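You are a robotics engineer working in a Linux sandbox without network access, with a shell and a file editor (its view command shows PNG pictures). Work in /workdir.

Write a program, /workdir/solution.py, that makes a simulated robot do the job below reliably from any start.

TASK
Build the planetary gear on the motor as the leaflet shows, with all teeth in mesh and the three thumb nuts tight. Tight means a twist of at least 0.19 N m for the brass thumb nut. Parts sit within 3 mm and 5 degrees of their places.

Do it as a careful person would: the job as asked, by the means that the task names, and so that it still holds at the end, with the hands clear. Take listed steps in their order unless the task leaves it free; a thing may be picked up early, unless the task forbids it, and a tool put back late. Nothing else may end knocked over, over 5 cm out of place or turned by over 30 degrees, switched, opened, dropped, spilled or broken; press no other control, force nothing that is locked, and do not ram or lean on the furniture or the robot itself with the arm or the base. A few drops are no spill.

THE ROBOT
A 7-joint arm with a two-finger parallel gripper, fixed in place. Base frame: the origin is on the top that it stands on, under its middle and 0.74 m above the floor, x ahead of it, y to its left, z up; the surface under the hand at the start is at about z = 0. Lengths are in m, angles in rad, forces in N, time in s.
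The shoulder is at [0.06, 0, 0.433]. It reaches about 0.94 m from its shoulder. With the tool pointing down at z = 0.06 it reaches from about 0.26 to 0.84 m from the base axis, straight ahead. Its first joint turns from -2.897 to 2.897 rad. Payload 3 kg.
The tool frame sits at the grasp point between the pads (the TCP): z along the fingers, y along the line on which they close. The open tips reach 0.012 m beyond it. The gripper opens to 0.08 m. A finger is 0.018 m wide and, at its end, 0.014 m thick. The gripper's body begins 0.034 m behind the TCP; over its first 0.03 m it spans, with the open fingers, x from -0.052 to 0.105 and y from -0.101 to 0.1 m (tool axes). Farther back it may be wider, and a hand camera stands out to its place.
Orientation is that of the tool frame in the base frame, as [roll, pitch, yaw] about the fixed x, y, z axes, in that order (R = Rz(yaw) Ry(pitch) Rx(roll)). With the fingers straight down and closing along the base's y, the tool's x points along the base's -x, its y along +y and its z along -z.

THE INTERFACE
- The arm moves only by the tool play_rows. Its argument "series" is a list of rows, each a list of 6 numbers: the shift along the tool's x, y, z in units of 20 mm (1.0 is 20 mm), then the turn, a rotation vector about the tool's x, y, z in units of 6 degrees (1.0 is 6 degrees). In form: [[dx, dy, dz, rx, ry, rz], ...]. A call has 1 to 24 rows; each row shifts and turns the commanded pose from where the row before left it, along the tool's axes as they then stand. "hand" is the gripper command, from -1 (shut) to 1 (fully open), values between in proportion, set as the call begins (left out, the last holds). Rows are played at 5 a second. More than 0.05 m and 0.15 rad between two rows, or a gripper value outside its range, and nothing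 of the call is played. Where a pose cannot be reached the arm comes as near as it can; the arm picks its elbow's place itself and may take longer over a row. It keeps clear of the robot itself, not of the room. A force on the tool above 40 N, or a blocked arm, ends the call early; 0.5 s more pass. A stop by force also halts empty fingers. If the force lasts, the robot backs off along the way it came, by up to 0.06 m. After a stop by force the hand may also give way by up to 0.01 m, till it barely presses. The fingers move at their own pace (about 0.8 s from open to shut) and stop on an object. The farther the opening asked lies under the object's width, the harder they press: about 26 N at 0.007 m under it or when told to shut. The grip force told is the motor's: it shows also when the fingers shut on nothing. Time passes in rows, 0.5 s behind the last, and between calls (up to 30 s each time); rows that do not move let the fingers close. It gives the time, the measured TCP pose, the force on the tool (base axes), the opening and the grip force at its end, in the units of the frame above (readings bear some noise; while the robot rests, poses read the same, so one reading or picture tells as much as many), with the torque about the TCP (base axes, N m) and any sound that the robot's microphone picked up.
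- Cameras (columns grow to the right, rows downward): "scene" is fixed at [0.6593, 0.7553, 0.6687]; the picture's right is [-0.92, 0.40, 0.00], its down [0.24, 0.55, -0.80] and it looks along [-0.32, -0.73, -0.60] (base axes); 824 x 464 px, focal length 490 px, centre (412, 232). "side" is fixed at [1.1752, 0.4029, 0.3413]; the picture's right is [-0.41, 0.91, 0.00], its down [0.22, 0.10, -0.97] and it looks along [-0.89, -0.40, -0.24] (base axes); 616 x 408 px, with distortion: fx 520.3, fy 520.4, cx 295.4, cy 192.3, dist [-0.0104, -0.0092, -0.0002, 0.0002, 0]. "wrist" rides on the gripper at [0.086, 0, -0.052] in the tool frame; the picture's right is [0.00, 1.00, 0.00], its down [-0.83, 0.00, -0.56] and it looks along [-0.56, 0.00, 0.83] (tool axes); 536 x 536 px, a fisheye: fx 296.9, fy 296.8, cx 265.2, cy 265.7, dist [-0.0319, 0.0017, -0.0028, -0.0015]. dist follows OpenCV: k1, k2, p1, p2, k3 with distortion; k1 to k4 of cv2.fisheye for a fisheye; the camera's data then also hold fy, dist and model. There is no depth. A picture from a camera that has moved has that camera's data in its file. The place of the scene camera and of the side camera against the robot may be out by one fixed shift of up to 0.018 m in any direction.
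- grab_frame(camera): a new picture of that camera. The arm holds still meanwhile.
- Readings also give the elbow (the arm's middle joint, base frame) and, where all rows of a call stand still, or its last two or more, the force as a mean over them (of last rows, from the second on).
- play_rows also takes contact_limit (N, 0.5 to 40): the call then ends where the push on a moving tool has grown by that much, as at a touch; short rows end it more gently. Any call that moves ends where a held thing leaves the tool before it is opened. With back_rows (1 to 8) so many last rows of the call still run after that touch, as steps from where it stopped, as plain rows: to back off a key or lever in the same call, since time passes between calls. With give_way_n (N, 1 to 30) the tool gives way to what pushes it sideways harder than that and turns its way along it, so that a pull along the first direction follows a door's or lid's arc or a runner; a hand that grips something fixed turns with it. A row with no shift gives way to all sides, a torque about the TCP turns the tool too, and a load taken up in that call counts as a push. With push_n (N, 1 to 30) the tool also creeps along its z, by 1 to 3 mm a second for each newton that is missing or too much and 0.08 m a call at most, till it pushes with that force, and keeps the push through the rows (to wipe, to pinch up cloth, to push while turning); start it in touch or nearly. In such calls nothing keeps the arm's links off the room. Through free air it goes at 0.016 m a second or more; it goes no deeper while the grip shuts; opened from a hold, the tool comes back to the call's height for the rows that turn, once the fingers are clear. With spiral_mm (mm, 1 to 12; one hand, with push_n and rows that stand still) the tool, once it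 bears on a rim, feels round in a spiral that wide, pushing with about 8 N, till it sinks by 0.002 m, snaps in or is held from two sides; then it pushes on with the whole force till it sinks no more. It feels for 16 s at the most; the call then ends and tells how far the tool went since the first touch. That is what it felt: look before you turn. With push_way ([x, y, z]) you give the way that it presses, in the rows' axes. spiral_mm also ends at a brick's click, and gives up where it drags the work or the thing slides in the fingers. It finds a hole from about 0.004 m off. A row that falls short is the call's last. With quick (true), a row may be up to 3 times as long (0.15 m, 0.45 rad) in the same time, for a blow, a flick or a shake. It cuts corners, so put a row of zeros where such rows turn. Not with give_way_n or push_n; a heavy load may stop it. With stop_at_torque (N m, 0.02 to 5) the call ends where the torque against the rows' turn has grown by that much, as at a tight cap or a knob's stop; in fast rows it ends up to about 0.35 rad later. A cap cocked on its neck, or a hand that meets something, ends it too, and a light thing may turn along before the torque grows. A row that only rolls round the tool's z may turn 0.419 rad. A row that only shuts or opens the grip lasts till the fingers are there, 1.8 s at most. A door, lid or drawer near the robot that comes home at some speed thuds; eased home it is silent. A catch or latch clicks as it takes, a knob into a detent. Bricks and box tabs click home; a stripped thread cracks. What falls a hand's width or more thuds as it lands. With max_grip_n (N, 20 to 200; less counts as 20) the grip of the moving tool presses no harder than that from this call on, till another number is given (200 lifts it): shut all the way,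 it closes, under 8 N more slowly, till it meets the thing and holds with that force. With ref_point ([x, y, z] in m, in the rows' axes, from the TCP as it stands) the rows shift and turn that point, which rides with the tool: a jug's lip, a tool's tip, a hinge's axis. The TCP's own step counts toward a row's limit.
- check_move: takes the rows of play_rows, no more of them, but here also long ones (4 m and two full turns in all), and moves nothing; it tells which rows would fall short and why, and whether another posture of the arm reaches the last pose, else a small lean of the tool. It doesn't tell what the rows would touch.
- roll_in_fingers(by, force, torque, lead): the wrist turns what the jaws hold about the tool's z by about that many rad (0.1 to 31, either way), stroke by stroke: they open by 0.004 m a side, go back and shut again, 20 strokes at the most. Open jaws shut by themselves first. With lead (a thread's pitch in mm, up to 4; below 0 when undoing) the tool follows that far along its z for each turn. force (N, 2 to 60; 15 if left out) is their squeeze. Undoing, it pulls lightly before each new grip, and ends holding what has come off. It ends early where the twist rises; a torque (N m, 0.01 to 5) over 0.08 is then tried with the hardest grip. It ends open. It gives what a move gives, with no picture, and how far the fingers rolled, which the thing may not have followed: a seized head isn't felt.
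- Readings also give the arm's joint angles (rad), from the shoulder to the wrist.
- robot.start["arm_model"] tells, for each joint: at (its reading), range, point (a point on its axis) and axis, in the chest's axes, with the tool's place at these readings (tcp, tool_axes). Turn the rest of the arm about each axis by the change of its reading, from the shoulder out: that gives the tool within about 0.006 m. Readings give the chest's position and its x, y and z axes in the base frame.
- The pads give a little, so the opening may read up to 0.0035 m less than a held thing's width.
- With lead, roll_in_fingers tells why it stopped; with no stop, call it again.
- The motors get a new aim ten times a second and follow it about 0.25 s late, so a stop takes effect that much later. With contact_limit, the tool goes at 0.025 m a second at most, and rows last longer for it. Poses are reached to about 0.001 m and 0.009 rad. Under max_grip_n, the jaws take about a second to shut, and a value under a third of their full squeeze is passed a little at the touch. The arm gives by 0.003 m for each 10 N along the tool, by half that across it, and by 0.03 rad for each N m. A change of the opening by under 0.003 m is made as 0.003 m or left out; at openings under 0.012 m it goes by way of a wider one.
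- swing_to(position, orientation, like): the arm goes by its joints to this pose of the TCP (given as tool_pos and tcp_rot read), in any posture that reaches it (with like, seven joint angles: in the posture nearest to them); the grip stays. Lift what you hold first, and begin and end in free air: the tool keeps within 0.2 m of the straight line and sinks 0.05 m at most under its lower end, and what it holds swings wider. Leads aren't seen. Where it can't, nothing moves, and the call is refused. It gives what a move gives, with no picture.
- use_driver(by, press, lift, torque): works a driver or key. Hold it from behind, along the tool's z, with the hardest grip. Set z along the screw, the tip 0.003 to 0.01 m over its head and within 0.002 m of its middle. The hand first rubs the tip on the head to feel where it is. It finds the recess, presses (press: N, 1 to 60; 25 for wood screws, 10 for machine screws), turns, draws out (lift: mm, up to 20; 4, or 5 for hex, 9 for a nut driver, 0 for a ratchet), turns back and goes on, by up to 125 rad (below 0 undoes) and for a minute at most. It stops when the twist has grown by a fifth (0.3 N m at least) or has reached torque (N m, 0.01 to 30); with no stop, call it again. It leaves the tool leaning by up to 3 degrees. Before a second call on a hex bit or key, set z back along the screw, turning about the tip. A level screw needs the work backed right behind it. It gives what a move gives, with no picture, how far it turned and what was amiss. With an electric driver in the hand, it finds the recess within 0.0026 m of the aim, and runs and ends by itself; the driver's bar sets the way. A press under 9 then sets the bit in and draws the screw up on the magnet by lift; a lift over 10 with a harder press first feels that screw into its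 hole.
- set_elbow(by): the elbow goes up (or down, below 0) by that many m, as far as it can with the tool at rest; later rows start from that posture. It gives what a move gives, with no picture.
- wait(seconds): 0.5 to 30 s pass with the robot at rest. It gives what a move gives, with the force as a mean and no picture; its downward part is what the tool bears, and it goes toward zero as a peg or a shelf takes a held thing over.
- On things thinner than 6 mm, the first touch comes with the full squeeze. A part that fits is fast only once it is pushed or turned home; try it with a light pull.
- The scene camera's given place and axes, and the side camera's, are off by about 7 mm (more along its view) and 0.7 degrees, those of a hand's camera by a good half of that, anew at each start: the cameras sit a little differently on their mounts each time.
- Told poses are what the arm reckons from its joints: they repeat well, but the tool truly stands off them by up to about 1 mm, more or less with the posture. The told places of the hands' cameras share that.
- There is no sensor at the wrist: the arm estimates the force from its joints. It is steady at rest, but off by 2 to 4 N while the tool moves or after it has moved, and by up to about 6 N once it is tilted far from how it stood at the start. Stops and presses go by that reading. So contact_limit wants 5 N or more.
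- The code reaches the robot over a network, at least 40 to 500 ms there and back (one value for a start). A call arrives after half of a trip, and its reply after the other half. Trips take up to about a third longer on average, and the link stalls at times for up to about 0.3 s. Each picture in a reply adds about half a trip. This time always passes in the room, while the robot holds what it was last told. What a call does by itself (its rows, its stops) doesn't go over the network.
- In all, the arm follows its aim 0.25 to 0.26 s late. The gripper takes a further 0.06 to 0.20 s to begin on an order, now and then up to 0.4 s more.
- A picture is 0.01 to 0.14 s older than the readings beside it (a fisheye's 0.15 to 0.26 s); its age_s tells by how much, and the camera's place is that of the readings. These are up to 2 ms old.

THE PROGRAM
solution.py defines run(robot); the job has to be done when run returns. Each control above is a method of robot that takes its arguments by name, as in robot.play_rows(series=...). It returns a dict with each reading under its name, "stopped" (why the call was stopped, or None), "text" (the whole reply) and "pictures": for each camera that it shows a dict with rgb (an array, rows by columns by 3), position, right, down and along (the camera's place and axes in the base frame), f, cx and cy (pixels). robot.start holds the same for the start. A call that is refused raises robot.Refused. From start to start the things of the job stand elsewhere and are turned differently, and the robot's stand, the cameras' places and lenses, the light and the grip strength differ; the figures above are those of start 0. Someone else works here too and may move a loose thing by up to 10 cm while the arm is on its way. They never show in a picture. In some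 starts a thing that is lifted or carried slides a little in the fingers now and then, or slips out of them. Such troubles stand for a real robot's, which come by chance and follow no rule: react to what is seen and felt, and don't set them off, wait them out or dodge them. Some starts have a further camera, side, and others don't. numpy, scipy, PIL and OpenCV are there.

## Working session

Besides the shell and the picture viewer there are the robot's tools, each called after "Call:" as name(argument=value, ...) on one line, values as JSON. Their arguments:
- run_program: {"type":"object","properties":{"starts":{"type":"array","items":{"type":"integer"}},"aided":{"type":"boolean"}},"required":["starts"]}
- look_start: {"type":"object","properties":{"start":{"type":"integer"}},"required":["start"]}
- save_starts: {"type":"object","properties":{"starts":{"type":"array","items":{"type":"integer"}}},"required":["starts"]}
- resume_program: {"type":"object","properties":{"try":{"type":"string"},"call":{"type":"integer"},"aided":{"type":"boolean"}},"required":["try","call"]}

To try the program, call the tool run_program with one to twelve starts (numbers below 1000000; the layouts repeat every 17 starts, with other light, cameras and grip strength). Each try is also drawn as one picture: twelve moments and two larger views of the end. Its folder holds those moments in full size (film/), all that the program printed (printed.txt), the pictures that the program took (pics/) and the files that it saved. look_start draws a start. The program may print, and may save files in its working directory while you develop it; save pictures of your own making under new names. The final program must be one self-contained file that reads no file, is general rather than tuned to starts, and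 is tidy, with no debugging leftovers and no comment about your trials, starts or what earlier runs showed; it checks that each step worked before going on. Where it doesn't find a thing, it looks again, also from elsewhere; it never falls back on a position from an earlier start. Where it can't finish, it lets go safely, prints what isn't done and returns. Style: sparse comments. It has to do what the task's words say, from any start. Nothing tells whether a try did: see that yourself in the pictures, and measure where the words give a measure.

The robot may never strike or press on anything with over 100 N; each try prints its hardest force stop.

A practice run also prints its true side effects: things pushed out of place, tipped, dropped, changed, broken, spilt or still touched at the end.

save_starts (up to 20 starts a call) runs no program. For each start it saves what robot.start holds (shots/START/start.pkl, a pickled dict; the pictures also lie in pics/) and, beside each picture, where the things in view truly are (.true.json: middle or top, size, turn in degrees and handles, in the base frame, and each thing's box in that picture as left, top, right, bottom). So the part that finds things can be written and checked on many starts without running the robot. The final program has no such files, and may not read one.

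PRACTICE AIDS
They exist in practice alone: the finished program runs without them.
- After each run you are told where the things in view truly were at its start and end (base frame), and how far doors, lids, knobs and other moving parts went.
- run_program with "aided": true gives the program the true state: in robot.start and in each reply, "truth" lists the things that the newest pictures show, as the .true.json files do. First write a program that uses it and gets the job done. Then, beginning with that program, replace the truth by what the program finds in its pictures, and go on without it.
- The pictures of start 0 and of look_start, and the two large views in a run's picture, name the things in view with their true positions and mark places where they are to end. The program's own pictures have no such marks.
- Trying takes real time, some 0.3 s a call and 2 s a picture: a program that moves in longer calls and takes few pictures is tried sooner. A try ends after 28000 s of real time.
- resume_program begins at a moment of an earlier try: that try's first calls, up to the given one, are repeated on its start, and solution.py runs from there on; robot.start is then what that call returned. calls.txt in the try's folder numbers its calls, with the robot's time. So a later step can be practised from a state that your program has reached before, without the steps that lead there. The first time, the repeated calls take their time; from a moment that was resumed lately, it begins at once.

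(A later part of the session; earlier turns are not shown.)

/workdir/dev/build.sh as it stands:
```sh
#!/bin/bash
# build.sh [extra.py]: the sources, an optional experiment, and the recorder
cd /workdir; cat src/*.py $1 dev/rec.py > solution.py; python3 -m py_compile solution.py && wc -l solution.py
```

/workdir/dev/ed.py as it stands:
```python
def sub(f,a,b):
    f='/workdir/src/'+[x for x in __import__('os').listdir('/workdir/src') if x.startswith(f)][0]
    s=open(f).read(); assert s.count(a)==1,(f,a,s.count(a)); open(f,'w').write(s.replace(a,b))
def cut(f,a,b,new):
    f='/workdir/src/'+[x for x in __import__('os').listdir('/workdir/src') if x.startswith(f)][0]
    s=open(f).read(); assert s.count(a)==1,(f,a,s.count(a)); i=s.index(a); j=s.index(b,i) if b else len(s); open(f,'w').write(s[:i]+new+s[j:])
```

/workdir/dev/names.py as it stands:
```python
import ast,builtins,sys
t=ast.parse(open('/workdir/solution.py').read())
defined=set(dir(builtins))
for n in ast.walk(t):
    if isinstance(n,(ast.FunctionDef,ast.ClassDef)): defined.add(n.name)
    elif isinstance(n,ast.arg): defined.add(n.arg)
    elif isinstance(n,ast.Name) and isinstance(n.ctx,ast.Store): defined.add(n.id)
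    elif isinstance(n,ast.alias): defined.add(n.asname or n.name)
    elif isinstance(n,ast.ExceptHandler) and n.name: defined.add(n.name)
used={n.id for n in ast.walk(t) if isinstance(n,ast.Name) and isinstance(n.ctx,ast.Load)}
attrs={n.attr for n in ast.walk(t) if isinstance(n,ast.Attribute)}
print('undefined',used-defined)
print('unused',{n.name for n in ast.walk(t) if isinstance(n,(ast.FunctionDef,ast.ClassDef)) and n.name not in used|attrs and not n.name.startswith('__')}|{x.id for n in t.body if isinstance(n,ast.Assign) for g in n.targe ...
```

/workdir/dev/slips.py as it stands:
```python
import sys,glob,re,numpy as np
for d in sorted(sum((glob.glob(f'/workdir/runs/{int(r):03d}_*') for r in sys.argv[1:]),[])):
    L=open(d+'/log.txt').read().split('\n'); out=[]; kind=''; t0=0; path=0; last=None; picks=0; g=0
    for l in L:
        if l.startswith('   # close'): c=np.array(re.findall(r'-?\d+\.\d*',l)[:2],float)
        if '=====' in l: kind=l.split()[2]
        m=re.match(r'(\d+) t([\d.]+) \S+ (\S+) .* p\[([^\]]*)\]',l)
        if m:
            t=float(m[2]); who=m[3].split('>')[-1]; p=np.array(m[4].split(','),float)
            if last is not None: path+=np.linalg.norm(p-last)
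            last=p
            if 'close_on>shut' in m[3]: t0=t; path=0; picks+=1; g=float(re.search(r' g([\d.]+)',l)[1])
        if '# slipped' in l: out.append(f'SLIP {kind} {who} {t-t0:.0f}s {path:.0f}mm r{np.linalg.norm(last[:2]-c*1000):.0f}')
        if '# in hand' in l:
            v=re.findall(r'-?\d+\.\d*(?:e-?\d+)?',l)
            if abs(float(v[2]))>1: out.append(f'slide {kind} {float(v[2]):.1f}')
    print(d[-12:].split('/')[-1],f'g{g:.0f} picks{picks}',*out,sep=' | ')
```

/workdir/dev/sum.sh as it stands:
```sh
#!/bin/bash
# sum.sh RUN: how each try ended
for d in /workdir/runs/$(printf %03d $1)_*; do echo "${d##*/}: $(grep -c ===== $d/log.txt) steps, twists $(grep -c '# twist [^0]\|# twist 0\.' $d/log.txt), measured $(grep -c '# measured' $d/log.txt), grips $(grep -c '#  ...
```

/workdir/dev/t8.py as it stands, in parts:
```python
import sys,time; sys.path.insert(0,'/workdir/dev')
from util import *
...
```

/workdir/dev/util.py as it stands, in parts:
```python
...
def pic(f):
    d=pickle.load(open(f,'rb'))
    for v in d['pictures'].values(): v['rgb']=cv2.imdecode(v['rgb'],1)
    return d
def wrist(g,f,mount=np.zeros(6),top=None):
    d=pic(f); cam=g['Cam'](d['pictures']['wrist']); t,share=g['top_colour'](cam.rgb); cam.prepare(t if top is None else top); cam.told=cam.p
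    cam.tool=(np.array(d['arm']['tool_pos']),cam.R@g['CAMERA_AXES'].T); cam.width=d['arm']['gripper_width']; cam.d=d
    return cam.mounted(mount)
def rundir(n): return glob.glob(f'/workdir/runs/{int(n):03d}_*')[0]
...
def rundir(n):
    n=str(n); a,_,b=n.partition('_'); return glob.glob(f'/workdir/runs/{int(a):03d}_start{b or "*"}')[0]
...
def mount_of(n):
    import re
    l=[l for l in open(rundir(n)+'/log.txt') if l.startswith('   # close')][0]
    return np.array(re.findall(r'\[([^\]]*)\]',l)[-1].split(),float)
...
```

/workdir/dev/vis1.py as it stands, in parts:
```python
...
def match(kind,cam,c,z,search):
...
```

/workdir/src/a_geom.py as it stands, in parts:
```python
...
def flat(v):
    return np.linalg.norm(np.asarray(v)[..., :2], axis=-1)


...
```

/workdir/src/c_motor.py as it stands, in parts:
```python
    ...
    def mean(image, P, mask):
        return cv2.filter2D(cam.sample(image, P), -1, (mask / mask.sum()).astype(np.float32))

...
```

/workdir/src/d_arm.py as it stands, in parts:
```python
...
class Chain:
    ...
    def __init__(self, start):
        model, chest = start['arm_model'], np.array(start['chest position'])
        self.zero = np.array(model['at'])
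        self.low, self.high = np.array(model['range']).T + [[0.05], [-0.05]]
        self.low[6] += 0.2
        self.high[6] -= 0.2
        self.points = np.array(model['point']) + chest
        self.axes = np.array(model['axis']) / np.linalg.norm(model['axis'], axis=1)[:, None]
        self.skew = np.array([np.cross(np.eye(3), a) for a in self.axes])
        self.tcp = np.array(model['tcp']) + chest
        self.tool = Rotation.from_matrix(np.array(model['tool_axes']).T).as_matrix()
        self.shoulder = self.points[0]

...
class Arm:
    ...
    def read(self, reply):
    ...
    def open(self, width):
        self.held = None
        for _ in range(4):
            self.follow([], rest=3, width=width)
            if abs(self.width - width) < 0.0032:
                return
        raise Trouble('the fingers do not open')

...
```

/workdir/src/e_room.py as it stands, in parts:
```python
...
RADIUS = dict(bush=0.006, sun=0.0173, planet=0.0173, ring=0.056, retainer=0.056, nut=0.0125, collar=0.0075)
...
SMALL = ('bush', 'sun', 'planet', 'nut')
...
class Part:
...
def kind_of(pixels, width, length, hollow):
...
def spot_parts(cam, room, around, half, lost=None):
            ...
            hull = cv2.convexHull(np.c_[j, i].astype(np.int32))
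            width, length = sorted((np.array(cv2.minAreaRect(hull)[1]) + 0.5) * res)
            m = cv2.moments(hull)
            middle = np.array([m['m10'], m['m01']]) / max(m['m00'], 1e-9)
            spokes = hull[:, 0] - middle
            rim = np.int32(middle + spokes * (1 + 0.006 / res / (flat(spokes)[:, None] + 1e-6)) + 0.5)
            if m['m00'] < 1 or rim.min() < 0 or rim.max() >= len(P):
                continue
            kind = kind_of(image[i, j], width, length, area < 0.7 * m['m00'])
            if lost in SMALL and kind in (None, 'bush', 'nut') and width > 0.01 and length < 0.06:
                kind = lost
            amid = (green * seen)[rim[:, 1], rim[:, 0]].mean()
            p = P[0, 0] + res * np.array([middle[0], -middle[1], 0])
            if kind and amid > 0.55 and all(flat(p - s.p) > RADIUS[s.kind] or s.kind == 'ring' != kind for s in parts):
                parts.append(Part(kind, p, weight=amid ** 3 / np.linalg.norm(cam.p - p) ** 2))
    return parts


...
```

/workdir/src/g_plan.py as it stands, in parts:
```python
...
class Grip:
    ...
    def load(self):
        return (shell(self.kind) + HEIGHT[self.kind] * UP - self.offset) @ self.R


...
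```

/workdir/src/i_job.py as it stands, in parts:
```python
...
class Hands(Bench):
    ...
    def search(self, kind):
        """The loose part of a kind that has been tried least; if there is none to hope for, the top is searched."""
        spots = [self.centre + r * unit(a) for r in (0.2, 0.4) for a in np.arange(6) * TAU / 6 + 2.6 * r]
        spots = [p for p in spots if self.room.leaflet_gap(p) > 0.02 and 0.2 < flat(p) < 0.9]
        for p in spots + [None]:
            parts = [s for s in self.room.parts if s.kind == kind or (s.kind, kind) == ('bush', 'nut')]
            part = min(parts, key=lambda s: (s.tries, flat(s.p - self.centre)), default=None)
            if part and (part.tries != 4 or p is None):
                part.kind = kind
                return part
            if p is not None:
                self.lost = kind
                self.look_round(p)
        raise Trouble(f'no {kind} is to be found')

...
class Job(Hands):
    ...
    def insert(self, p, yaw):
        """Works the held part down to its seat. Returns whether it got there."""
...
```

```bash
cd /workdir/dev; cat > tl.py <<'E'
import sys; sys.path.insert(0,'/workdir/dev')
from util import *
import re
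# compact comments with the truth of the thing nearest the hand
run=sys.argv[1]; L=open(rundir(run)+'/log.txt').read().split('\n'); out=[]; on=False; last=''
for l in L:
    m=re.match(r'(\d+) PIC \S*inspect',l)
    if m and on:
        d=pickle.load(open(f'{rundir(run)}/p{int(m[1]):04d}.pkl','rb')); p=np.array(d['pictures']['wrist']['position'])
        T=[t for t in d['truth'] or [] if t['name']!='leaflet']
        if T:
            t=min(T,key=lambda t:np.linalg.norm(np.array(t['centre'][:2])-0.7*p[:2]-0.3*np.array(d['arm']['tool_pos'][:2]))); s=f"<{m[1]} {t['name'].split()[-1]} {t['centre'][0]},{t['centre'][1]} t{t['tilt']} y{t['yaw']:.0f}>"
            if s.split(' ',1)[1]!=last: out.append(s)
            last=s.split(' ',1)[1]
    if l.startswith('   # '):
        w=l.split()
        if w[1]=='=====': on=True; out.append('\n== '+' '.join(w[2:]))
        elif not on: continue
        elif w[1] in('collar',): out.append(f'c{float(w[-1]):.2f}') if float(w[-1]) else 0
        elif w[1] in('inspect','before'): out.append(f'{w[1][0]}{float(w[-1]):.2f}')
        elif w[1] in('gripped','in','grip','sink','lined','twist','stroke','flat','phases','placed','nut'): out.append(w[1]) if w[1]=='grip' else 0
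        else: out.append('|'+re.sub(r'(\d\.\d{2})\d+',r'\1',' '.join(w[1:]))[:70]+'|')
    if 'REFUSED' in l: out.append('REF')
print(' '.join(out))
E
for s in 37 40 29 47; do echo "--- $s"; python3 tl.py 23_$s | cut -c1-1100; done
```

```text
--- 37

== bush 1 <44 bush 0.318,0.365 t0 y-115> i0.82 |tip bush [0.31 0.36 0. ] 3.14 5.75 0.75 -0.58| |new bush [0.36 0.28] 25| |new bush [0.10 0.05] 3| <70 bush 0.369,0.285 t90 y149> i0.39 i0.33 i0.49 |side bush 3 0.43 0.06 [-0.04 0.50 10.34 ]| |tip bush [0.36 0.28 0. ] 1.57 1.03 -0.58 0.85| <98 bush 0.366,0.288 t0 y-121> i0.84 grip b0.95 |FETCHED True| 
== nut 1 <118 nut 0.46,0.493 t0 y-36> c0.40 i0.68 |tip nut [0.45 0.49 0. ] 3.14 0.0 -0.58 0.85| |new nut [0.44 0.36] 25| <143 nut 0.451,0.362 t90 y-134> c0.49 i0.31 c0.41 i0.31 c0.49 i0.39 |side nut 3 0.25 0.04 [ 0.89 -1.22 23.63]| |tip nut [0.44 0.36 0. ] 1.57 2.36 0.85 -0.58| <170 nut 0.45,0.366 t0 y-93> c0.32 i0.71 c0.31 i0.71 c0.33 i0.67 |side nut 3 0.04 0.24 [ 0.05 -2.02 16.22]| grip b0.96 |FETCHED True| 
== nut 2 <195 nut 0.45,0.367 t0 y-92> c0.34 i0.76 |tip nut [0.44 0.36 0. ] 3.14 0.0 -0.58 0.85| |new nut [0.45 0.36] 25| <220 nut 0.456,0.367 t90 y-135> c0.50 i0.40 c0.32 i0.31 c0.41 i0.38 |side nut 3 0.25 0.05 [ 0.59 -1.34 23.30]| |tip nut [0.45 0.36 0. ] 1.57 5.47 -0.58 0.85| |new nut [0.44 0.36] 25| <253 nut 0.449,0.366 t180 y-152> c0.89 |side nut 1 0.07 0.17 [-2.28 -1.86 6.71]| |tip nut [0.44 0.36 0. ] 3.14 0.0 -0.58 0.85| <272 nut 0.452,0.363 t90 y-135> c0.48 i0.32 c0.44 i0.43 c0.36 i0.31 |side nut 3 0.24 0.05 [ 2.37 -3.60 55.07]| |tip nut [0.45 0.36 0. ] 1.57 5.50 -0.58 0.85| <299 nut 0.449,0.368 t0 y-67> c0.32 i0.75 c0.30 i0.76 grip b0.87 |FETCHED True| 
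== planet 1 <320 gear 0.259,0.781 t0 y-148> i1.00 |tip planet [0.25 0.78 0. ] 3.14 3.66 -0.58 0.85| |new planet [0.44 0.26] 25| <347 gear 0.448,0.265 t90 y-60> i0.31 i0.29 i0.30 |side planet 3 0.28 0.03 [-0.60 -1.69 68.00]| |tip planet [0.44 0.26 0. ] 1.57 6.80 -0.58 0.85| <374 gear 0.449,0.268 t0 y122> i1.00 grip b0.98 |FETCHED True|
--- 40

== bush 1 <46 bush 0.419,0.095 t0 y2> i0.70 |tip bush [0.41 0.09 0. ] 3.14 0.0 -0.58 0.85| |new bush [0.44 0.08] 25| |new bush [ 0.31 -0.02] 5| <72 bush 0.449,0.086 t90 y-135> i0.37 i0.40 i0.41 |side bush 3 0.42 0.06 [ 0.76 0.35 23.56]| |tip bush [0.44 0.08 0. ] 1.57 5.49 -0.58 0.85| <99 bush 0.45,0.084 t0 y43> i0.85 grip b0.88 |FETCHED True| 
== nut 1 <116 nut 0.465,0.444 t0 y130> c0.35 i0.84 |tip nut [0.46 0.44 0. ] 3.14 0.0 -0.58 0.85| |new nut [0.57 0.16] 25| <141 nut 0.57,0.162 t90 y0> c0.38 i0.33 c0.34 i0.41 c0.38 i0.48 |side nut 3 0.23 0.07 [-0.12 -1.94 15.56]| |tip nut [0.57 0.16 0. ] 1.57 1.55 0.85 -0.58| <168 nut 0.572,0.164 t0 y79> c0.22 i0.79 c0.31 i0.86 grip b0.96 |FETCHED True| 
== nut 2 <189 nut 0.571,0.165 t0 y79> c0.45 i0.77 |tip nut [0.57 0.16 0. ] 3.14 0.0 -0.58 0.85| |slipped Slipped(array([ 0.55, 0.15, 0.15, -1.31, 0.22, 0.86]))| |new planet [0.57 0.05] 13| 
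== planet 1 <208 gear 0.485,0.209 t0 y-96> i1.00 |tip planet [0.48 0.20 0. ] 3.14 0.0 -0.58 0.85| |new planet [0.52 0.14] 25| <234 gear 0.528,0.142 t90 y45> i0.29 i0.33 i0.40 |side planet 3 0.25 0.04 [-0.87 -1.42 55.14]| |tip planet [0.52 0.14 0. ] 1.57 5.51 -0.58 0.85| <261 gear 0.532,0.147 t0 y-34> i1.00 grip b0.98 |FETCHED True|
--- 29
--- 47

== bush 1 <44 bush 0.255,0.483 t0 y134> i0.78 |tip bush [0.25 0.48 0. ] 3.14 0.0 -0.58 0.85| |new bush [0.28 0.41] 27| <69 bush 0.288,0.415 t90 y2> i0.35 i0.35 i0.38 |side bush 3 0.43 0.05 [ 0.02 0.07 47.31]| |tip bush [0.28 0.41 0. ] 1.57 7.87 0.85 -0.58| <96 bush 0.284,0.417 t0 y123> i0.78 grip b0.79 |FETCHED True| 
== nut 1 <113 nut 0.472,0.496 t0 y127> c0.32 i0.74 |tip nut [0.47 0.49 0. ] 3.14 0.0 -0.58 0.85| |new nut [0.36 0.42] 27| <138 nut 0.362,0.427 t90 y44> c0.37 i0.27 c0.29 i0.29 c0.41 i0.38 |side nut 3 0.24 0.05 [ 1.11 -2.09 23.24]| |tip nut [0.36 0.42 0. ] 1.57 2.32 0.85 -0.58| <165 nut 0.369,0.438 t0 y73> c0.32 i0.73 c0.30 i0.78 grip b0.99 |FETCHED True| 
== nut 2 <186 nut 0.369,0.437 t0 y73> c0.33 i0.66 |tip nut [0.36 0.43 0. ] 3.14 0.0 -0.58 0.85| |new nut [0.36 0.43] 27| <211 nut 0.37,0.435 t90 y45> c0.45 i0.23 c0.29 i0.24 c0.34 i0.38 |side nut 3 0.24 0.04 [ 0.71 -1.52 23.40]| |tip nut [0.36 0.43 0. ] 1.57 5.48 -0.5 0.85| |new nut [0.36 0.44] 27| |new nut [0.21 0.35] 2| <244 nut 0.366,0.44 t180 y63> c0.81 |side nut 1 0.08 0.17 [-1.79 -2.21 9.30]| |tip nut [0.36 0.44 0. ] 3.14 0.0 -0.58 0.85| <263 nut 0.368,0.432 t90 y45> c0.40 i0.24 c0.44 i0.36 c0.37 i0.30 |side nut 3 0.25 0.05 [-0.36 -5.48 -7.66]| |tip nut [0.36 0.43 0. ] 1.57 -0.76 -0.58 0.85| <290 nut 0.366,0.439 t0 y91> c0.30 i0.75 c0.30 i0.75 c0.52 i0.82 grip b0.99 |FETCHED True| 
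== planet 1 <315 gear 0.274,0.528 t0 y-100> i1.00 |tip planet [0.27 0.52 0. ] 3.14 0.0 -0.58 0.85| |new planet [0.32 0.33] 27| <340 gear 0.326,0.335 t90 y-135> i0.25 i0.23 i0.29 |side planet 3 0.25 0.03 [ 0.59 -2.08 23.64]| |tip planet [0.32 0.33 0. ] 1.57 2.36 0.85 -0.58| <367 gear 0.329,0.338 t0 y-113> i0.99 grip b0.99 |FETCHED True|Traceback (most recent call last):
  File "/workdir/dev/tl.py", line 17, in <module>
    if w[1]=='=====': on=True; out.append('\n== '+' '.join(w[2:]))
       ~^^^
IndexError: list index out of range
```

```bash
cd /workdir/dev; sed -i "s/    if l.startswith('   # '):/    if l.startswith('   # ') and len(l.split())>1:/" tl.py; python3 tl.py 23_29 | cut -c1-900
```

```text
== bush 1 <44 bush 0.054,0.483 t0 y142> i0.82 |tip bush [0.05 0.48 0. ] 3.14 3.14 0 0| |new bush [0.39 0.31] 25| |new bush [0.13 0.59 ] 1| <69 bush 0.396,0.31 t0 y142> i0.82 grip b0.87 |FETCHED True| 
== nut 1 <86 nut 0.366,0.566 t0 y76> c0.41 i0.79 |tip nut [0.36 0.56 0. ] 3.14 0.0 -0.58 0.85| |new nut [0.47 0.32] 25| |new nut [0.35 0.23] 4| |new bush [0.17 0.56] 2| <111 nut 0.475,0.326 t90 y0> c0.57 i0.38 c0.44 i0.32 c0.45 i0.49 |side nut 3 0.26 0.07 [-0.27 -2.01 15.66]| |tip nut [0.47 0.32 0. ] 1.57 1.56 0.85 -0.58| <138 nut 0.475,0.331 t0 y30> c0.34 i0.86 c0.41 i0.94 grip b0.95 |FETCHED True| 
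== nut 2 <159 retainer 0.307,0.214 t0 y162> c0.20 i0.21 c0.29 i0.28 c0.33 i0.19 |side nut 3 0.83 0.85 [-42.36 -27.50 36.87]| |new nut [0.47 0.33] 25| <177 nut 0.472,0.388 t0 y30> |new nut [0.47 0.38] 54| |EXC Traceback (most recent call last):| |File "solution.py", line 1680, in run| |try: _main(REC)| |~~~~~^^^^^| |File "solution.py", line 1636, in run| |part = min(job.room.parts, key=lambda s: flat(s.p - p)); job.inspect(p| |^^^^^^^^^^^^^^^^^| |TypeError: unsupported operand type(s) for +=: 'NoneType' and 'float'|
```

```bash
cd /workdir/dev; cat > /tmp/e.py <<'E'
from ed import *
cut('e',"            kind = kind_of(image[i, j]","    return parts\n","""            kind = kind_of(image[i, j], width, length, area < 0.7 * m['m00'])
            amid = (green * seen)[rim[:, 1], rim[:, 0]].mean()
            p = P[0, 0] + res * np.array([middle[0], -middle[1], 0])
            weight = amid ** 3 / np.linalg.norm(cam.p - p) ** 2
            if lost in SMALL and kind in (None, 'bush', 'nut') and width > 0.01 and length < 0.06 and weight > 7:
                kind = lost
            if kind and amid > 0.55 and all(flat(p - s.p) > RADIUS[s.kind] or s.kind == 'ring' != kind for s in parts):
                parts.append(Part(kind, p, weight=weight))
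""")
cut('i',"            parts = [s for s in self.room.parts if s.kind == kind or (s.kind","            if part and","""            parts = [s for s in self.room.parts if s.kind == kind or kind == 'nut' and s.kind in SMALL]
            part = min(parts, key=lambda s: (s.tries + 2 * (s.kind != kind), flat(s.p - self.centre)), default=None)
""")
E
PYTHONPATH=. python3 /tmp/e.py && python3 names.py; ./build.sh
```

```text
undefined set()
unused set()
1663 solution.py
```

Call:
run_program(starts=[102,103,104,105,106,107,108,109,110,111,112,113], aided=true)

```text
start 102: the program ran to its end; ended at 3396 s after 1538 calls; force stops 0; side effects: none; picture: runs/024_start102/film.png
truly, at the start (base frame, m): sun gear middle [0.316, -0.211, 0.009], turned 52.0 degrees; ring gear middle [0.435, 0.219, 0.009], turned 69.0 degrees; retainer middle [0.554, 0.32, 0.005], turned 36.0 degrees; brass bush middle [0.462, -0.101, 0.01], turned 77.0 degrees; planet gear middle [0.504, 0.096, 0.009], turned -175.0 degrees; brass bush middle [0.346, -0.138, 0.01], turned 117.0 degrees; planet gear middle [0.023, -0.267, 0.009], turned 117.0 degrees; brass bush middle [0.235, -0.105, 0.01], turned -149.0 degrees; planet gear middle [0.17, 0.067, 0.009], turned -121.0 degrees; brass thumb nut middle [0.403, -0.137, 0.007], turned -133.0 degrees; brass thumb nut middle [0.197, -0.169, 0.007], turned -7.0 degrees; brass thumb nut middle [0.235, -0.306, 0.007], turned -136.0 degrees; sticky notes middle [0.269, -0.622, 0.005], turned -142.0 degrees
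truly, at the end (base frame, m): sun gear middle [0.406, 0.018, 0.081], turned -132.0 degrees; ring gear middle [0.435, 0.219, 0.009], turned 69.0 degrees; retainer middle [0.554, 0.32, 0.005], turned 36.0 degrees; brass bush middle [0.428, -0.003, 0.082], turned -88.0 degrees; planet gear middle [0.427, -0.003, 0.081], turned 56.0 degrees; brass bush middle [0.414, 0.046, 0.082], turned -108.0 degrees; planet gear middle [0.414, 0.047, 0.081], turned -63.0 degrees; brass bush middle [0.378, 0.01, 0.082], turned -118.0 degrees; planet gear middle [0.17, 0.067, 0.009], turned -121.0 degrees; brass thumb nut middle [0.403, -0.137, 0.007], turned -133.0 degrees; brass thumb nut middle [0.197, -0.169, 0.007], turned -7.0 degrees; brass thumb nut middle [0.235, -0.306, 0.007], turned -136.0 degrees
Trouble: no planet can be taken.
Not done: planet 3, ring 1, retainer 1, nut 1, nut 2, nut 3

start 103: the program ran to its end; ended at 1570 s after 704 calls; force stops 0; side effects: none; picture: runs/024_start103/film.png
truly, at the start (base frame, m): sun gear middle [0.748, 0.392, 0.009], turned 7.0 degrees; ring gear middle [0.31, 0.089, 0.009], turned -25.0 degrees; retainer middle [0.249, -0.084, 0.005], turned -167.0 degrees; brass bush middle [0.582, 0.241, 0.01], turned 60.0 degrees; planet gear middle [0.413, 0.634, 0.009], turned 154.0 degrees; brass bush middle [0.185, 0.239, 0.01], turned 71.0 degrees; planet gear middle [0.547, 0.311, 0.009], turned 75.0 degrees; brass bush middle [0.199, 0.364, 0.01], turned -77.0 degrees; planet gear middle [0.499, 0.548, 0.009], turned -56.0 degrees; brass thumb nut middle [0.483, 0.409, 0.007], turned -17.0 degrees; brass thumb nut middle [0.42, 0.527, 0.007], turned -12.0 degrees; brass thumb nut middle [0.446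, 0.349, 0.007], turned 133.0 degrees; leaflet middle [0.101, 0.458, 0.133], turned 47.0 degrees
truly, at the end (base frame, m): sun gear middle [0.371, 0.265, 0.081], turned 46.0 degrees; ring gear middle [0.371, 0.265, 0.081], turned 5.0 degrees; retainer middle [0.369, 0.257, 0.096], turned 164.0 degrees; brass bush middle [0.4, 0.273, 0.081], turned 49.0 degrees; planet gear middle [0.399, 0.273, 0.081], turned -1.0 degrees; brass bush middle [0.35, 0.286, 0.081], turned -156.0 degrees; planet gear middle [0.35, 0.286, 0.081], turned 149.0 degrees; brass bush middle [0.363, 0.236, 0.081], turned -138.0 degrees; planet gear middle [0.363, 0.236, 0.081], turned -30.0 degrees; brass thumb nut middle [0.35, 0.286, 0.108], turned 30.0 degrees; brass thumb nut middle [0.4, 0.273, 0.108], turned 15.0 degrees; brass thumb nut middle [0.363, 0.236, 0.108], turned 131.0 degrees; leaflet middle [0.101, 0.458, 0.133], turned 47.0 degrees

start 104: the program ran to its end; ended at 1601 s after 684 calls; force stops 0; side effects: none; picture: runs/024_start104/film.png
truly, at the start (base frame, m): sun gear middle [0.358, 0.71, 0.009], turned -129.0 degrees; ring gear middle [0.191, 0.268, 0.009], turned 133.0 degrees; retainer middle [0.264, 0.008, 0.005], turned 138.0 degrees; brass bush middle [0.518, 0.292, 0.01], turned 24.0 degrees; planet gear middle [0.518, 0.396, 0.009], turned 139.0 degrees; brass bush middle [0.418, 0.706, 0.01], turned -52.0 degrees; planet gear middle [0.54, 0.504, 0.009], turned -76.0 degrees; brass bush middle [0.359, 0.579, 0.01], turned 11.0 degrees; planet gear middle [0.262, 0.505, 0.009], turned -42.0 degrees; brass thumb nut middle [0.704, 0.319, 0.007], turned 134.0 degrees; brass thumb nut middle [0.444, 0.587, 0.007],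 turned 127.0 degrees; brass thumb nut middle [0.636, 0.569, 0.007], turned 45.0 degrees; leaflet middle [0.109, 0.553, 0.133], turned 48.0 degrees
truly, at the end (base frame, m): sun gear middle [0.371, 0.336, 0.081], turned 44.0 degrees; ring gear middle [0.371, 0.336, 0.081], turned 115.0 degrees; retainer middle [0.379, 0.338, 0.096], turned -75.0 degrees; brass bush middle [0.4, 0.344, 0.081], turned -4.0 degrees; planet gear middle [0.351, 0.357, 0.081], turned -150.0 degrees; brass bush middle [0.363, 0.307, 0.081], turned 52.0 degrees; planet gear middle [0.4, 0.343, 0.081], turned -119.0 degrees; planet gear middle [0.363, 0.307, 0.081], turned -89.0 degrees; brass thumb nut middle [0.363, 0.307, 0.108], turned 166.0 degrees; brass thumb nut middle [0.35, 0.357, 0.108], turned 138.0 degrees; brass thumb nut middle [0.4, 0.344, 0.108], turned 122.0 degrees; leaflet middle [0.109, 0.553, 0.133], turned 48.0 degrees

start 105: the program ran to its end; ended at 1826 s after 761 calls; force stops 0; side effects: none; picture: runs/024_start105/film.png
truly, at the start (base frame, m): sun gear middle [0.256, 0.565, 0.009], turned 99.0 degrees; ring gear middle [0.095, 0.267, 0.009], turned 41.0 degrees; retainer middle [0.217, 0.097, 0.005], turned -168.0 degrees; brass bush middle [0.378, 0.701, 0.01], turned -178.0 degrees; planet gear middle [0.259, 0.781, 0.009], turned -148.0 degrees; brass bush middle [0.468, 0.559, 0.01], turned -22.0 degrees; planet gear middle [0.432, 0.72, 0.009], turned -160.0 degrees; brass bush middle [0.318, 0.365, 0.01], turned -115.0 degrees; planet gear middle [0.551, 0.637, 0.009], turned 88.0 degrees; brass thumb nut middle [0.352, 0.653, 0.007], turned 56.0 degrees; brass thumb nut middle [0.553, 0.416, 0.007], turned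 160.0 degrees; brass thumb nut middle [0.46, 0.493, 0.007], turned -36.0 degrees
truly, at the end (base frame, m): sun gear middle [0.229, 0.407, 0.081], turned 43.0 degrees; ring gear middle [0.229, 0.407, 0.081], turned -164.0 degrees; retainer middle [0.238, 0.408, 0.096], turned -75.0 degrees; brass bush middle [0.259, 0.414, 0.081], turned -4.0 degrees; planet gear middle [0.222, 0.378, 0.081], turned 121.0 degrees; brass bush middle [0.222, 0.378, 0.081], turned -178.0 degrees; planet gear middle [0.208, 0.428, 0.081], turned -28.0 degrees; brass bush middle [0.208, 0.428, 0.081], turned -25.0 degrees; planet gear middle [0.258, 0.414, 0.081], turned 32.0 degrees; brass thumb nut middle [0.222, 0.378, 0.108], turned 65.0 degrees; brass thumb nut middle [0.259, 0.414, 0.108], turned -167.0 degrees; brass thumb nut middle [0.209, 0.428, 0.108], turned 6.0 degrees; leaflet middle [-0.083, 0.561, 0.133], turned 49.0 degrees

start 106: the program ran to its end; ended at 1690 s after 716 calls; force stops 0; side effects: none; picture: runs/024_start106/film.png
truly, at the start (base frame, m): sun gear middle [0.787, 0.2, 0.009], turned 129.0 degrees; ring gear middle [0.491, 0.021, 0.009], turned -52.0 degrees; retainer middle [0.228, -0.044, 0.005], turned 11.0 degrees; brass bush middle [0.726, 0.378, 0.01], turned 35.0 degrees; planet gear middle [0.528, 0.27, 0.009], turned -40.0 degrees; brass bush middle [0.405, 0.322, 0.01], turned -130.0 degrees; planet gear middle [0.706, 0.495, 0.009], turned -18.0 degrees; brass bush middle [0.487, 0.313, 0.01], turned -156.0 degrees; planet gear middle [0.572, 0.346, 0.009], turned -93.0 degrees; brass thumb nut middle [0.34, 0.096, 0.007], turned -41.0 degrees; brass thumb nut middle [0.558, 0.101, 0.007], turned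 41.0 degrees; brass thumb nut middle [0.319, 0.259, 0.007], turned -101.0 degrees
truly, at the end (base frame, m): sun gear middle [0.442, 0.194, 0.081], turned 46.0 degrees; ring gear middle [0.442, 0.194, 0.081], turned -125.0 degrees; retainer middle [0.44, 0.186, 0.096], turned 165.0 degrees; brass bush middle [0.471, 0.202, 0.081], turned -70.0 degrees; planet gear middle [0.434, 0.165, 0.081], turned 0.0 degrees; brass bush middle [0.434, 0.165, 0.081], turned -10.0 degrees; planet gear middle [0.471, 0.202, 0.081], turned -1.0 degrees; brass bush middle [0.421, 0.216, 0.081], turned 114.0 degrees; planet gear middle [0.421, 0.215, 0.081], turned -90.0 degrees; brass thumb nut middle [0.421, 0.216, 0.108], turned -14.0 degrees; brass thumb nut middle [0.434, 0.165, 0.108], turned 78.0 degrees; brass thumb nut middle [0.471, 0.202, 0.108], turned -58.0 degrees; leaflet middle [0.273, 0.466, 0.133], turned 39.0 degrees

start 107: the program ran to its end; ended at 1557 s after 720 calls; force stops 0; side effects: none; picture: runs/024_start107/film.png
truly, at the start (base frame, m): sun gear middle [0.312, 0.484, 0.009], turned -31.0 degrees; ring gear middle [0.306, 0.186, 0.009], turned 172.0 degrees; retainer middle [0.059, 0.299, 0.005], turned 19.0 degrees; brass bush middle [0.444, 0.602, 0.01], turned -163.0 degrees; planet gear middle [0.37, 0.326, 0.009], turned 89.0 degrees; brass bush middle [0.198, 0.57, 0.01], turned -18.0 degrees; planet gear middle [0.52, 0.329, 0.009], turned -139.0 degrees; brass bush middle [0.324, 0.602, 0.01], turned 4.0 degrees; planet gear middle [0.426, 0.706, 0.009], turned 148.0 degrees; brass thumb nut middle [0.321, 0.654, 0.007], turned 48.0 degrees; brass thumb nut middle [0.349, 0.553, 0.007], turned 111.0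 degrees; brass thumb nut middle [0.374, 0.679, 0.007], turned 166.0 degrees; leaflet middle [-0.034, 0.594, 0.133], turned 46.0 degrees
truly, at the end (base frame, m): sun gear middle [0.229, 0.407, 0.081], turned 46.0 degrees; ring gear middle [0.229, 0.406, 0.081], turned -175.0 degrees; retainer middle [0.223, 0.413, 0.096], turned 45.0 degrees; brass bush middle [0.258, 0.414, 0.081], turned 152.0 degrees; planet gear middle [0.208, 0.428, 0.081], turned -150.0 degrees; brass bush middle [0.209, 0.428, 0.081], turned -17.0 degrees; planet gear middle [0.221, 0.377, 0.081], turned 90.0 degrees; brass bush middle [0.222, 0.377, 0.081], turned -171.0 degrees; planet gear middle [0.258, 0.414, 0.081], turned 179.0 degrees; brass thumb nut middle [0.222, 0.378, 0.108], turned 57.0 degrees; brass thumb nut middle [0.209, 0.428, 0.108], turned 123.0 degrees; brass thumb nut middle [0.259, 0.414, 0.108], turned 125.0 degrees; leaflet middle [-0.034, 0.594, 0.133], turned 46.0 degrees

start 108: the program ran to its end; ended at 2803 s after 1411 calls; force stops 0; side effects: none; picture: runs/024_start108/film.png
truly, at the start (base frame, m): sun gear middle [0.468, 0.353, 0.009], turned 66.0 degrees; ring gear middle [0.243, 0.139, 0.009], turned 41.0 degrees; retainer middle [0.286, -0.057, 0.005], turned -36.0 degrees; brass bush middle [0.48, 0.585, 0.01], turned 93.0 degrees; planet gear middle [0.758, 0.349, 0.009], turned 41.0 degrees; brass bush middle [0.419, 0.095, 0.01], turned 2.0 degrees; planet gear middle [0.485, 0.209, 0.009], turned -96.0 degrees; brass bush middle [0.369, 0.436, 0.01], turned -161.0 degrees; planet gear middle [0.552, 0.299, 0.009], turned -170.0 degrees; brass thumb nut middle [0.177, 0.213, 0.007], turned -56.0 degrees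; brass thumb nut middle [0.465, 0.444, 0.007], turned 130.0 degrees; brass thumb nut middle [0.556, 0.507, 0.007], turned -179.0 degrees
truly, at the end (base frame, m): sun gear middle [0.371, 0.265, 0.081], turned 45.0 degrees; ring gear middle [0.371, 0.264, 0.081], turned -5.0 degrees; retainer middle [0.38, 0.268, 0.096], turned -75.0 degrees; brass bush middle [0.4, 0.273, 0.081], turned 49.0 degrees; planet gear middle [0.399, 0.272, 0.081], turned 30.0 degrees; brass bush middle [0.363, 0.236, 0.081], turned 109.0 degrees; planet gear middle [0.35, 0.286, 0.081], turned -118.0 degrees; brass bush middle [0.35, 0.286, 0.081], turned -160.0 degrees; planet gear middle [0.363, 0.236, 0.081], turned -151.0 degrees; brass thumb nut middle [0.414, -0.118, 0.013], turned 44.0 degrees; brass thumb nut middle [0.35, 0.286, 0.108], turned 144.0 degrees; brass thumb nut middle [0.363, 0.236, 0.108], turned -170.0 degrees
Trouble: no nut can be taken.
Not done: nut 3

start 109: the program ran to its end; ended at 1631 s after 681 calls; force stops 0; side effects: none; picture: runs/024_start109/film.png
truly, at the start (base frame, m): sun gear middle [0.577, 0.257, 0.009], turned 167.0 degrees; ring gear middle [0.503, 0.164, 0.009], turned -42.0 degrees; retainer middle [0.278, 0.019, 0.005], turned 84.0 degrees; brass bush middle [0.492, 0.389, 0.01], turned 72.0 degrees; planet gear middle [0.26, 0.276, 0.009], turned -37.0 degrees; brass bush middle [0.57, 0.37, 0.01], turned 176.0 degrees; planet gear middle [0.447, 0.455, 0.009], turned -88.0 degrees; brass bush middle [0.612, 0.579, 0.01], turned 48.0 degrees; planet gear middle [0.715, 0.431, 0.009], turned 66.0 degrees; brass thumb nut middle [0.535, 0.439, 0.007], turned -48.0 degrees; brass thumb nut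 middle [0.639, 0.413, 0.007], turned -5.0 degrees; brass thumb nut middle [0.705, 0.506, 0.007], turned 100.0 degrees
truly, at the end (base frame, m): sun gear middle [0.407, 0.3, 0.081], turned 46.0 degrees; ring gear middle [0.406, 0.301, 0.081], turned -15.0 degrees; retainer middle [0.4, 0.307, 0.096], turned 45.0 degrees; brass bush middle [0.385, 0.322, 0.081], turned 12.0 degrees; planet gear middle [0.386, 0.321, 0.081], turned -60.0 degrees; brass bush middle [0.399, 0.272, 0.081], turned -170.0 degrees; planet gear middle [0.399, 0.272, 0.081], turned -121.0 degrees; brass bush middle [0.435, 0.308, 0.081], turned 62.0 degrees; planet gear middle [0.435, 0.308, 0.081], turned 89.0 degrees; brass thumb nut middle [0.385, 0.322, 0.108], turned -19.0 degrees; brass thumb nut middle [0.399, 0.272, 0.108], turned -49.0 degrees; brass thumb nut middle [0.436, 0.308, 0.108], turned -164.0 degrees; leaflet middle [0.169, 0.433, 0.133], turned 45.0 degrees

start 110: the program ran to its end; ended at 1738 s after 775 calls; force stops 0; side effects: none; picture: runs/024_start110/film.png
truly, at the start (base frame, m): sun gear middle [0.354, 0.282, 0.009], turned 150.0 degrees; ring gear middle [0.31, 0.564, 0.009], turned -159.0 degrees; retainer middle [0.581, 0.54, 0.005], turned 40.0 degrees; brass bush middle [0.489, 0.339, 0.01], turned 134.0 degrees; planet gear middle [0.189, 0.132, 0.009], turned 17.0 degrees; brass bush middle [0.343, 0.344, 0.01], turned 34.0 degrees; planet gear middle [0.042, 0.471, 0.009], turned 157.0 degrees; brass bush middle [0.193, 0.483, 0.01], turned -92.0 degrees; planet gear middle [0.252, 0.303, 0.009], turned -62.0 degrees; brass thumb nut middle [0.568, 0.373, 0.007], turned 44.0 degrees; brass thumb nut middle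 [0.391, 0.199, 0.007], turned 54.0 degrees; brass thumb nut middle [0.506, 0.382, 0.007], turned 120.0 degrees; leaflet middle [0.718, 0.305, 0.133], turned -144.0 degrees
truly, at the end (base frame, m): sun gear middle [0.407, 0.442, 0.081], turned -136.0 degrees; ring gear middle [0.406, 0.442, 0.081], turned 175.0 degrees; retainer middle [0.398, 0.439, 0.096], turned 105.0 degrees; brass bush middle [0.414, 0.471, 0.081], turned -137.0 degrees; planet gear middle [0.377, 0.434, 0.081], turned -178.0 degrees; planet gear middle [0.414, 0.471, 0.081], turned 151.0 degrees; brass bush middle [0.378, 0.435, 0.081], turned -108.0 degrees; planet gear middle [0.427, 0.421, 0.081], turned 120.0 degrees; brass thumb nut middle [0.428, 0.421, 0.108], turned 166.0 degrees; brass thumb nut middle [0.378, 0.434, 0.108], turned -29.0 degrees; brass thumb nut middle [0.414, 0.471, 0.108], turned -53.0 degrees; leaflet middle [0.718, 0.305, 0.133], turned -144.0 degrees

start 111: the program ran to its end; ended at 1556 s after 609 calls; force stops 0; side effects: none; picture: runs/024_start111/film.png
truly, at the start (base frame, m): sun gear middle [0.689, 0.003, 0.009], turned 167.0 degrees; ring gear middle [0.307, 0.119, 0.009], turned 62.0 degrees; retainer middle [0.146, -0.24, 0.005], turned -152.0 degrees; brass bush middle [0.816, 0.011, 0.01], turned 141.0 degrees; planet gear middle [0.508, -0.18, 0.009], turned -49.0 degrees; brass bush middle [0.789, -0.106, 0.01], turned 172.0 degrees; planet gear middle [0.582, 0.087, 0.009], turned 50.0 degrees; brass bush middle [0.777, -0.047, 0.01], turned -97.0 degrees; planet gear middle [0.635, -0.092, 0.009], turned 129.0 degrees; brass thumb nut middle [0.758, 0.145, 0.007], turned -111.0 degrees; brass thumb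 nut middle [0.572, -0.012, 0.007], turned -70.0 degrees; brass thumb nut middle [0.486, 0.126, 0.007], turned 147.0 degrees; leaflet middle [0.38, 0.313, 0.133], turned -2.0 degrees
truly, at the end (base frame, m): sun gear middle [0.4, -0.025, 0.081], turned 0.0 degrees; ring gear middle [0.4, -0.026, 0.081], turned 70.0 degrees; retainer middle [0.4, -0.016, 0.096], turned 0.0 degrees; brass bush middle [0.426, -0.04, 0.081], turned 10.0 degrees; planet gear middle [0.4, 0.005, 0.081], turned 75.0 degrees; brass bush middle [0.374, -0.04, 0.081], turned -116.0 degrees; planet gear middle [0.374, -0.04, 0.081], turned 75.0 degrees; brass bush middle [0.4, 0.005, 0.081], turned -7.0 degrees; planet gear middle [0.425, -0.04, 0.081], turned 105.0 degrees; brass thumb nut middle [0.426, -0.04, 0.108], turned -120.0 degrees; brass thumb nut middle [0.4, 0.005, 0.108], turned -30.0 degrees; brass thumb nut middle [0.374, -0.04, 0.108], turned 64.0 degrees; leaflet middle [0.38, 0.313, 0.133], turned -2.0 degrees

start 112: the program ran to its end; ended at 1321 s after 574 calls; force stops 0; side effects: none; picture: runs/024_start112/film.png
truly, at the start (base frame, m): sun gear middle [0.761, 0.151, 0.009], turned 98.0 degrees; ring gear middle [0.238, 0.159, 0.009], turned 75.0 degrees; retainer middle [0.091, 0.321, 0.005], turned -42.0 degrees; brass bush middle [0.771, 0.258, 0.01], turned -135.0 degrees; planet gear middle [0.529, 0.407, 0.009], turned -100.0 degrees; brass bush middle [0.703, 0.389, 0.01], turned -32.0 degrees; planet gear middle [0.529, 0.262, 0.009], turned 64.0 degrees; brass bush middle [0.707, 0.097, 0.01], turned -147.0 degrees; planet gear middle [0.598, 0.179, 0.009], turned 174.0 degrees; brass thumb nut middle [0.396,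 0.427, 0.007], turned -12.0 degrees; brass thumb nut middle [0.631, 0.392, 0.007], turned -167.0 degrees; brass thumb nut middle [0.604, 0.302, 0.007], turned -130.0 degrees
truly, at the end (base frame, m): sun gear middle [0.4, 0.275, 0.081], turned -4.0 degrees; ring gear middle [0.4, 0.276, 0.081], turned 110.0 degrees; retainer middle [0.399, 0.283, 0.096], turned 0.0 degrees; brass bush middle [0.426, 0.26, 0.081], turned 119.0 degrees; planet gear middle [0.374, 0.261, 0.081], turned 15.0 degrees; brass bush middle [0.4, 0.305, 0.081], turned -31.0 degrees; planet gear middle [0.4, 0.305, 0.081], turned -13.0 degrees; brass bush middle [0.374, 0.26, 0.081], turned 48.0 degrees; planet gear middle [0.425, 0.26, 0.081], turned 138.0 degrees; brass thumb nut middle [0.4, 0.305, 0.108], turned -17.0 degrees; brass thumb nut middle [0.426, 0.26, 0.108], turned -147.0 degrees; brass thumb nut middle [0.374, 0.26, 0.108], turned -108.0 degrees; leaflet middle [0.375, 0.598, 0.133], turned -1.0 degrees

start 113: the program ran to its end; ended at 1576 s after 682 calls; force stops 0; side effects: none; picture: runs/024_start113/film.png
truly, at the start (base frame, m): sun gear middle [0.728, 0.252, 0.009], turned -47.0 degrees; ring gear middle [0.387, -0.006, 0.009], turned 19.0 degrees; retainer middle [0.272, -0.133, 0.005], turned -31.0 degrees; brass bush middle [0.267, 0.302, 0.01], turned -27.0 degrees; planet gear middle [0.582, 0.403, 0.009], turned -128.0 degrees; brass bush middle [0.619, 0.356, 0.01], turned -163.0 degrees; planet gear middle [0.57, 0.324, 0.009], turned 96.0 degrees; brass bush middle [0.553, 0.261, 0.01], turned -102.0 degrees; planet gear middle [0.756, 0.365, 0.009], turned 124.0 degrees; brass thumb nut middle [0.643, 0.29,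 0.007], turned -119.0 degrees; brass thumb nut middle [0.412, 0.411, 0.007], turned -160.0 degrees; brass thumb nut middle [0.446, 0.487, 0.007], turned 63.0 degrees
truly, at the end (base frame, m): sun gear middle [0.442, 0.194, 0.081], turned 45.0 degrees; ring gear middle [0.441, 0.195, 0.081], turned -55.0 degrees; retainer middle [0.439, 0.186, 0.096], turned 164.0 degrees; brass bush middle [0.434, 0.165, 0.081], turned -87.0 degrees; planet gear middle [0.434, 0.166, 0.081], turned -90.0 degrees; brass bush middle [0.471, 0.202, 0.081], turned -148.0 degrees; planet gear middle [0.421, 0.215, 0.081], turned -150.0 degrees; brass bush middle [0.421, 0.216, 0.081], turned -149.0 degrees; planet gear middle [0.47, 0.202, 0.081], turned 121.0 degrees; brass thumb nut middle [0.434, 0.165, 0.108], turned -109.0 degrees; brass thumb nut middle [0.421, 0.216, 0.108], turned 120.0 degrees; brass thumb nut middle [0.471, 0.202, 0.108], turned -104.0 degrees; leaflet middle [0.202, 0.443, 0.133], turned 45.0 degrees
```

```bash
cd /workdir/dev; ./sum.sh 24 | cut -c1-150; python3 slips.py 24 | cut -c1-200; python3 tl.py 24_102 | tail -1 | cut -c1-1200; python3 tl.py 24_108 | tail -1 | cut -c1-2500
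```

```text
024_start102: 8 steps, twists 2, measured 0, grips 23, strokes 0, refused 300, short 83 Trouble: no planet can be taken. Not done: planet 3, ring 1, r
024_start103: 13 steps, twists 2, measured 2, grips 16, strokes 21, refused 0, short 0 
024_start104: 13 steps, twists 1, measured 0, grips 18, strokes 18, refused 0, short 0 
024_start105: 13 steps, twists 1, measured 1, grips 19, strokes 19, refused 0, short 0 
024_start106: 13 steps, twists 0, measured 0, grips 18, strokes 19, refused 0, short 0 
024_start107: 13 steps, twists 1, measured 0, grips 15, strokes 30, refused 0, short 0 
024_start108: 13 steps, twists 0, measured 0, grips 17, strokes 27, refused 131, short 26 Trouble: no nut can be taken. Not done: nut 3 
024_start109: 13 steps, twists 0, measured 0, grips 16, strokes 21, refused 0, short 0 
024_start110: 13 steps, twists 1, measured 1, grips 17, strokes 16, refused 0, short 0 
024_start111: 13 steps, twists 0, measured 0, grips 13, strokes 16, refused 0, short 0 
024_start112: 13 steps, twists 2, measured 0, grips 12, strokes 16, refused 0, short 0 
024_start113: 13 steps, twists 0, measured 0, grips 13, strokes 29, refused 0, short 0 
== planet 2 REF REF REF REF REF REF REF REF REF REF REF REF REF REF REF REF REF <393 bush 0.378,0.01 t0 y-118> i1.00 grip REF REF REF REF REF REF REF REF REF REF REF REF REF REF REF REF REF REF i1.00 grip REF REF REF REF REF REF REF REF REF REF REF REF REF REF REF REF REF REF i1.00 grip REF REF REF REF REF REF REF REF REF REF REF REF REF REF REF REF REF REF i1.00 grip REF REF REF REF REF REF REF REF REF REF REF REF REF REF REF REF REF i1.00 grip REF REF REF REF REF REF REF REF REF REF REF REF REF REF REF REF REF REF i1.00 grip REF REF REF REF REF REF REF REF REF REF REF REF REF REF REF REF REF REF i1.00 grip REF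 REF REF REF REF REF REF REF REF REF REF REF REF REF REF REF REF REF i1.00 REF REF REF REF REF REF REF REF REF REF REF REF REF REF REF REF REF i1.00 grip REF REF REF REF REF REF REF REF REF REF REF REF REF REF REF REF REF i1.00 grip REF REF REF REF REF REF REF REF REF REF REF REF REF REF REF REF REF REF REF i1.00 grip REF REF REF REF REF REF REF REF REF REF REF REF REF REF REF REF REF REF i1.00 grip REF REF REF REF REF REF REF REF REF REF REF REF REF REF REF REF REF REF i1.00 grip REF REF REF REF REF REF REF REF REF REF REF REF REF REF REF REF REF i1.00 grip REF REF REF REF 
== nut 2 <642 nut 0.177,0.213 t0 y-56> c0.30 i0.78 grip b0.96 c0.33 i0.76 grip c0.31 i0.82 grip b0.99 REF REF REF REF REF REF REF REF REF REF REF REF REF REF REF REF REF REF REF REF REF REF REF REF REF REF REF REF REF REF REF REF REF REF REF REF REF REF REF REF REF REF REF REF REF REF REF REF REF REF REF REF REF REF REF REF REF REF REF REF REF REF REF REF REF REF REF REF REF REF REF REF REF REF REF REF REF REF REF REF REF REF REF REF REF REF REF REF REF REF REF REF REF REF REF REF REF REF REF REF REF REF REF REF REF REF REF REF REF REF REF REF REF REF REF REF REF REF REF REF REF REF REF REF REF REF REF REF REF REF REF |slipped [ 0.45 0.10 0.26 -1.21 -0.58 0.16]| |new nut [ 0.38 -0.17] 8| <863 nut 0.383,-0.172 t180 y88> c0.82 |side nut 1 0.04 0.18 [-1.88 1.72 56.10]| |tip nut [ 0.38 -0.17 0. ] 3.14 0.0 -0.58 0.85| |slipped [ 0.39 -0.14 0.16 2.99 0.45 -0.23]| |new nut [ 0.36 -0.15] 25| <882 nut 0.369,-0.15 t180 y-84> c0.80 |side nut 1 0.05 0.18 [-2.24 0.84 58.80]| |tip nut [ 0.36 -0.14 0. ] 3.14 0.0 -0.58 0.85| <902 nut 0.412,-0.129 t90 y46> c0.40 i0.47 c0.41 i0.30 c0.45 i0.30 |side nut 3 0.28 0.04 [ 0.89 5.96 23.64]| |tip nut [ 0.41 -0.12 0. ] 1.57 2.36 0 0| <924 nut 0.418,-0.115 t90 y46> c0.46 i0.37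 c0.50 i0.38 c0.54 i0.30 |side nut 3 0.27 0.05 [ 7.00 0.34 23.59 ]| |tip nut [ 0.41 -0.11 0. ] 1.57 2.35 0 0| <946 nut 0.414,-0.118 t90 y46> c0.39 i0.48 c0.46 i0.33 c0.49 i0.36 |side nut 3 0.27 0.05 [ 3.17 -3.14 23.42]| |tip nut [ 0.41 -0.11 0. ] 1.57 2.34 0 0| <968 nut 0.417,-0.116 t90 y45> c0.40 i0.35 c0.48 i0.32 c0.59 |side nut 3 0.27 0.05 [-2.16 -0.96 23.50]| |tip nut [ 0.41 -0.11 0. ] 1.57 2.35 0 0| <990 nut 0.414,-0.118 t90 y45> c0.44 i0.34 c0.55 i0.34 c0.46 i0.32 |side nut 3 0.27 0.06 [ 3.26 -3.10 23.32]| |tip nut [ 0.41 -0.11 0. ] 1.57 2.33 0 0| <1012 nut 0.415,-0.117 t90 y44> c0.46 i0.38 c0.50 i0.36 c0.55 i0.25 |side nut 3 0.27 0.05 [ 3.90 -1.97 23.59]| |tip nut [ 0.41 -0.11 0. ] 1.57 2.35 0 0| <1034 nut 0.413,-0.119 t90 y45> c0.33 i0.32 c0.40 i0.35 c0.51 i0.31 |side nut 3 0.27 0.05 [ 2.18 -3.86 23.54]| |tip nut [ 0.41 -0.11 0. ] 1.57 2.35 0 0| |slipped [ 0.41 -0.11 0.04 2.35 0.00 -0.00]| |new nut [ 0.40 -0.12] 25| <1060 nut 0.406,-0.126 t90 y45> c0.44 i0.37 c0.48 i0.28 c0.51 i0.35 |side nut 3 0.28 0.05 [ 0.27 -0.75 23.43]| |tip nut [ 0.40 -0.12 0. ] 1.57 2.34 0 0| <1082 nut 0.414,-0.119 t90 y44> c0.47 i0.40 c0.51 i0.35 c0.48 i0.31 |side nut 3 0.27 0.05 [ 2.70 -3.77 23.35]| |tip nut [ 0.41 -0.11 0. ] 1.57 2.33 0 0| <1104 nut 0.407,-0.125 t90 y44> c0.45 Traceback (most recent call last):
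  File "/workdir/dev/slips.py", line 6, in <module>
    if '=====' in l: kind=l.split()[2]
                          ~~~~~~~~~^^^
IndexError: list index out of range
```

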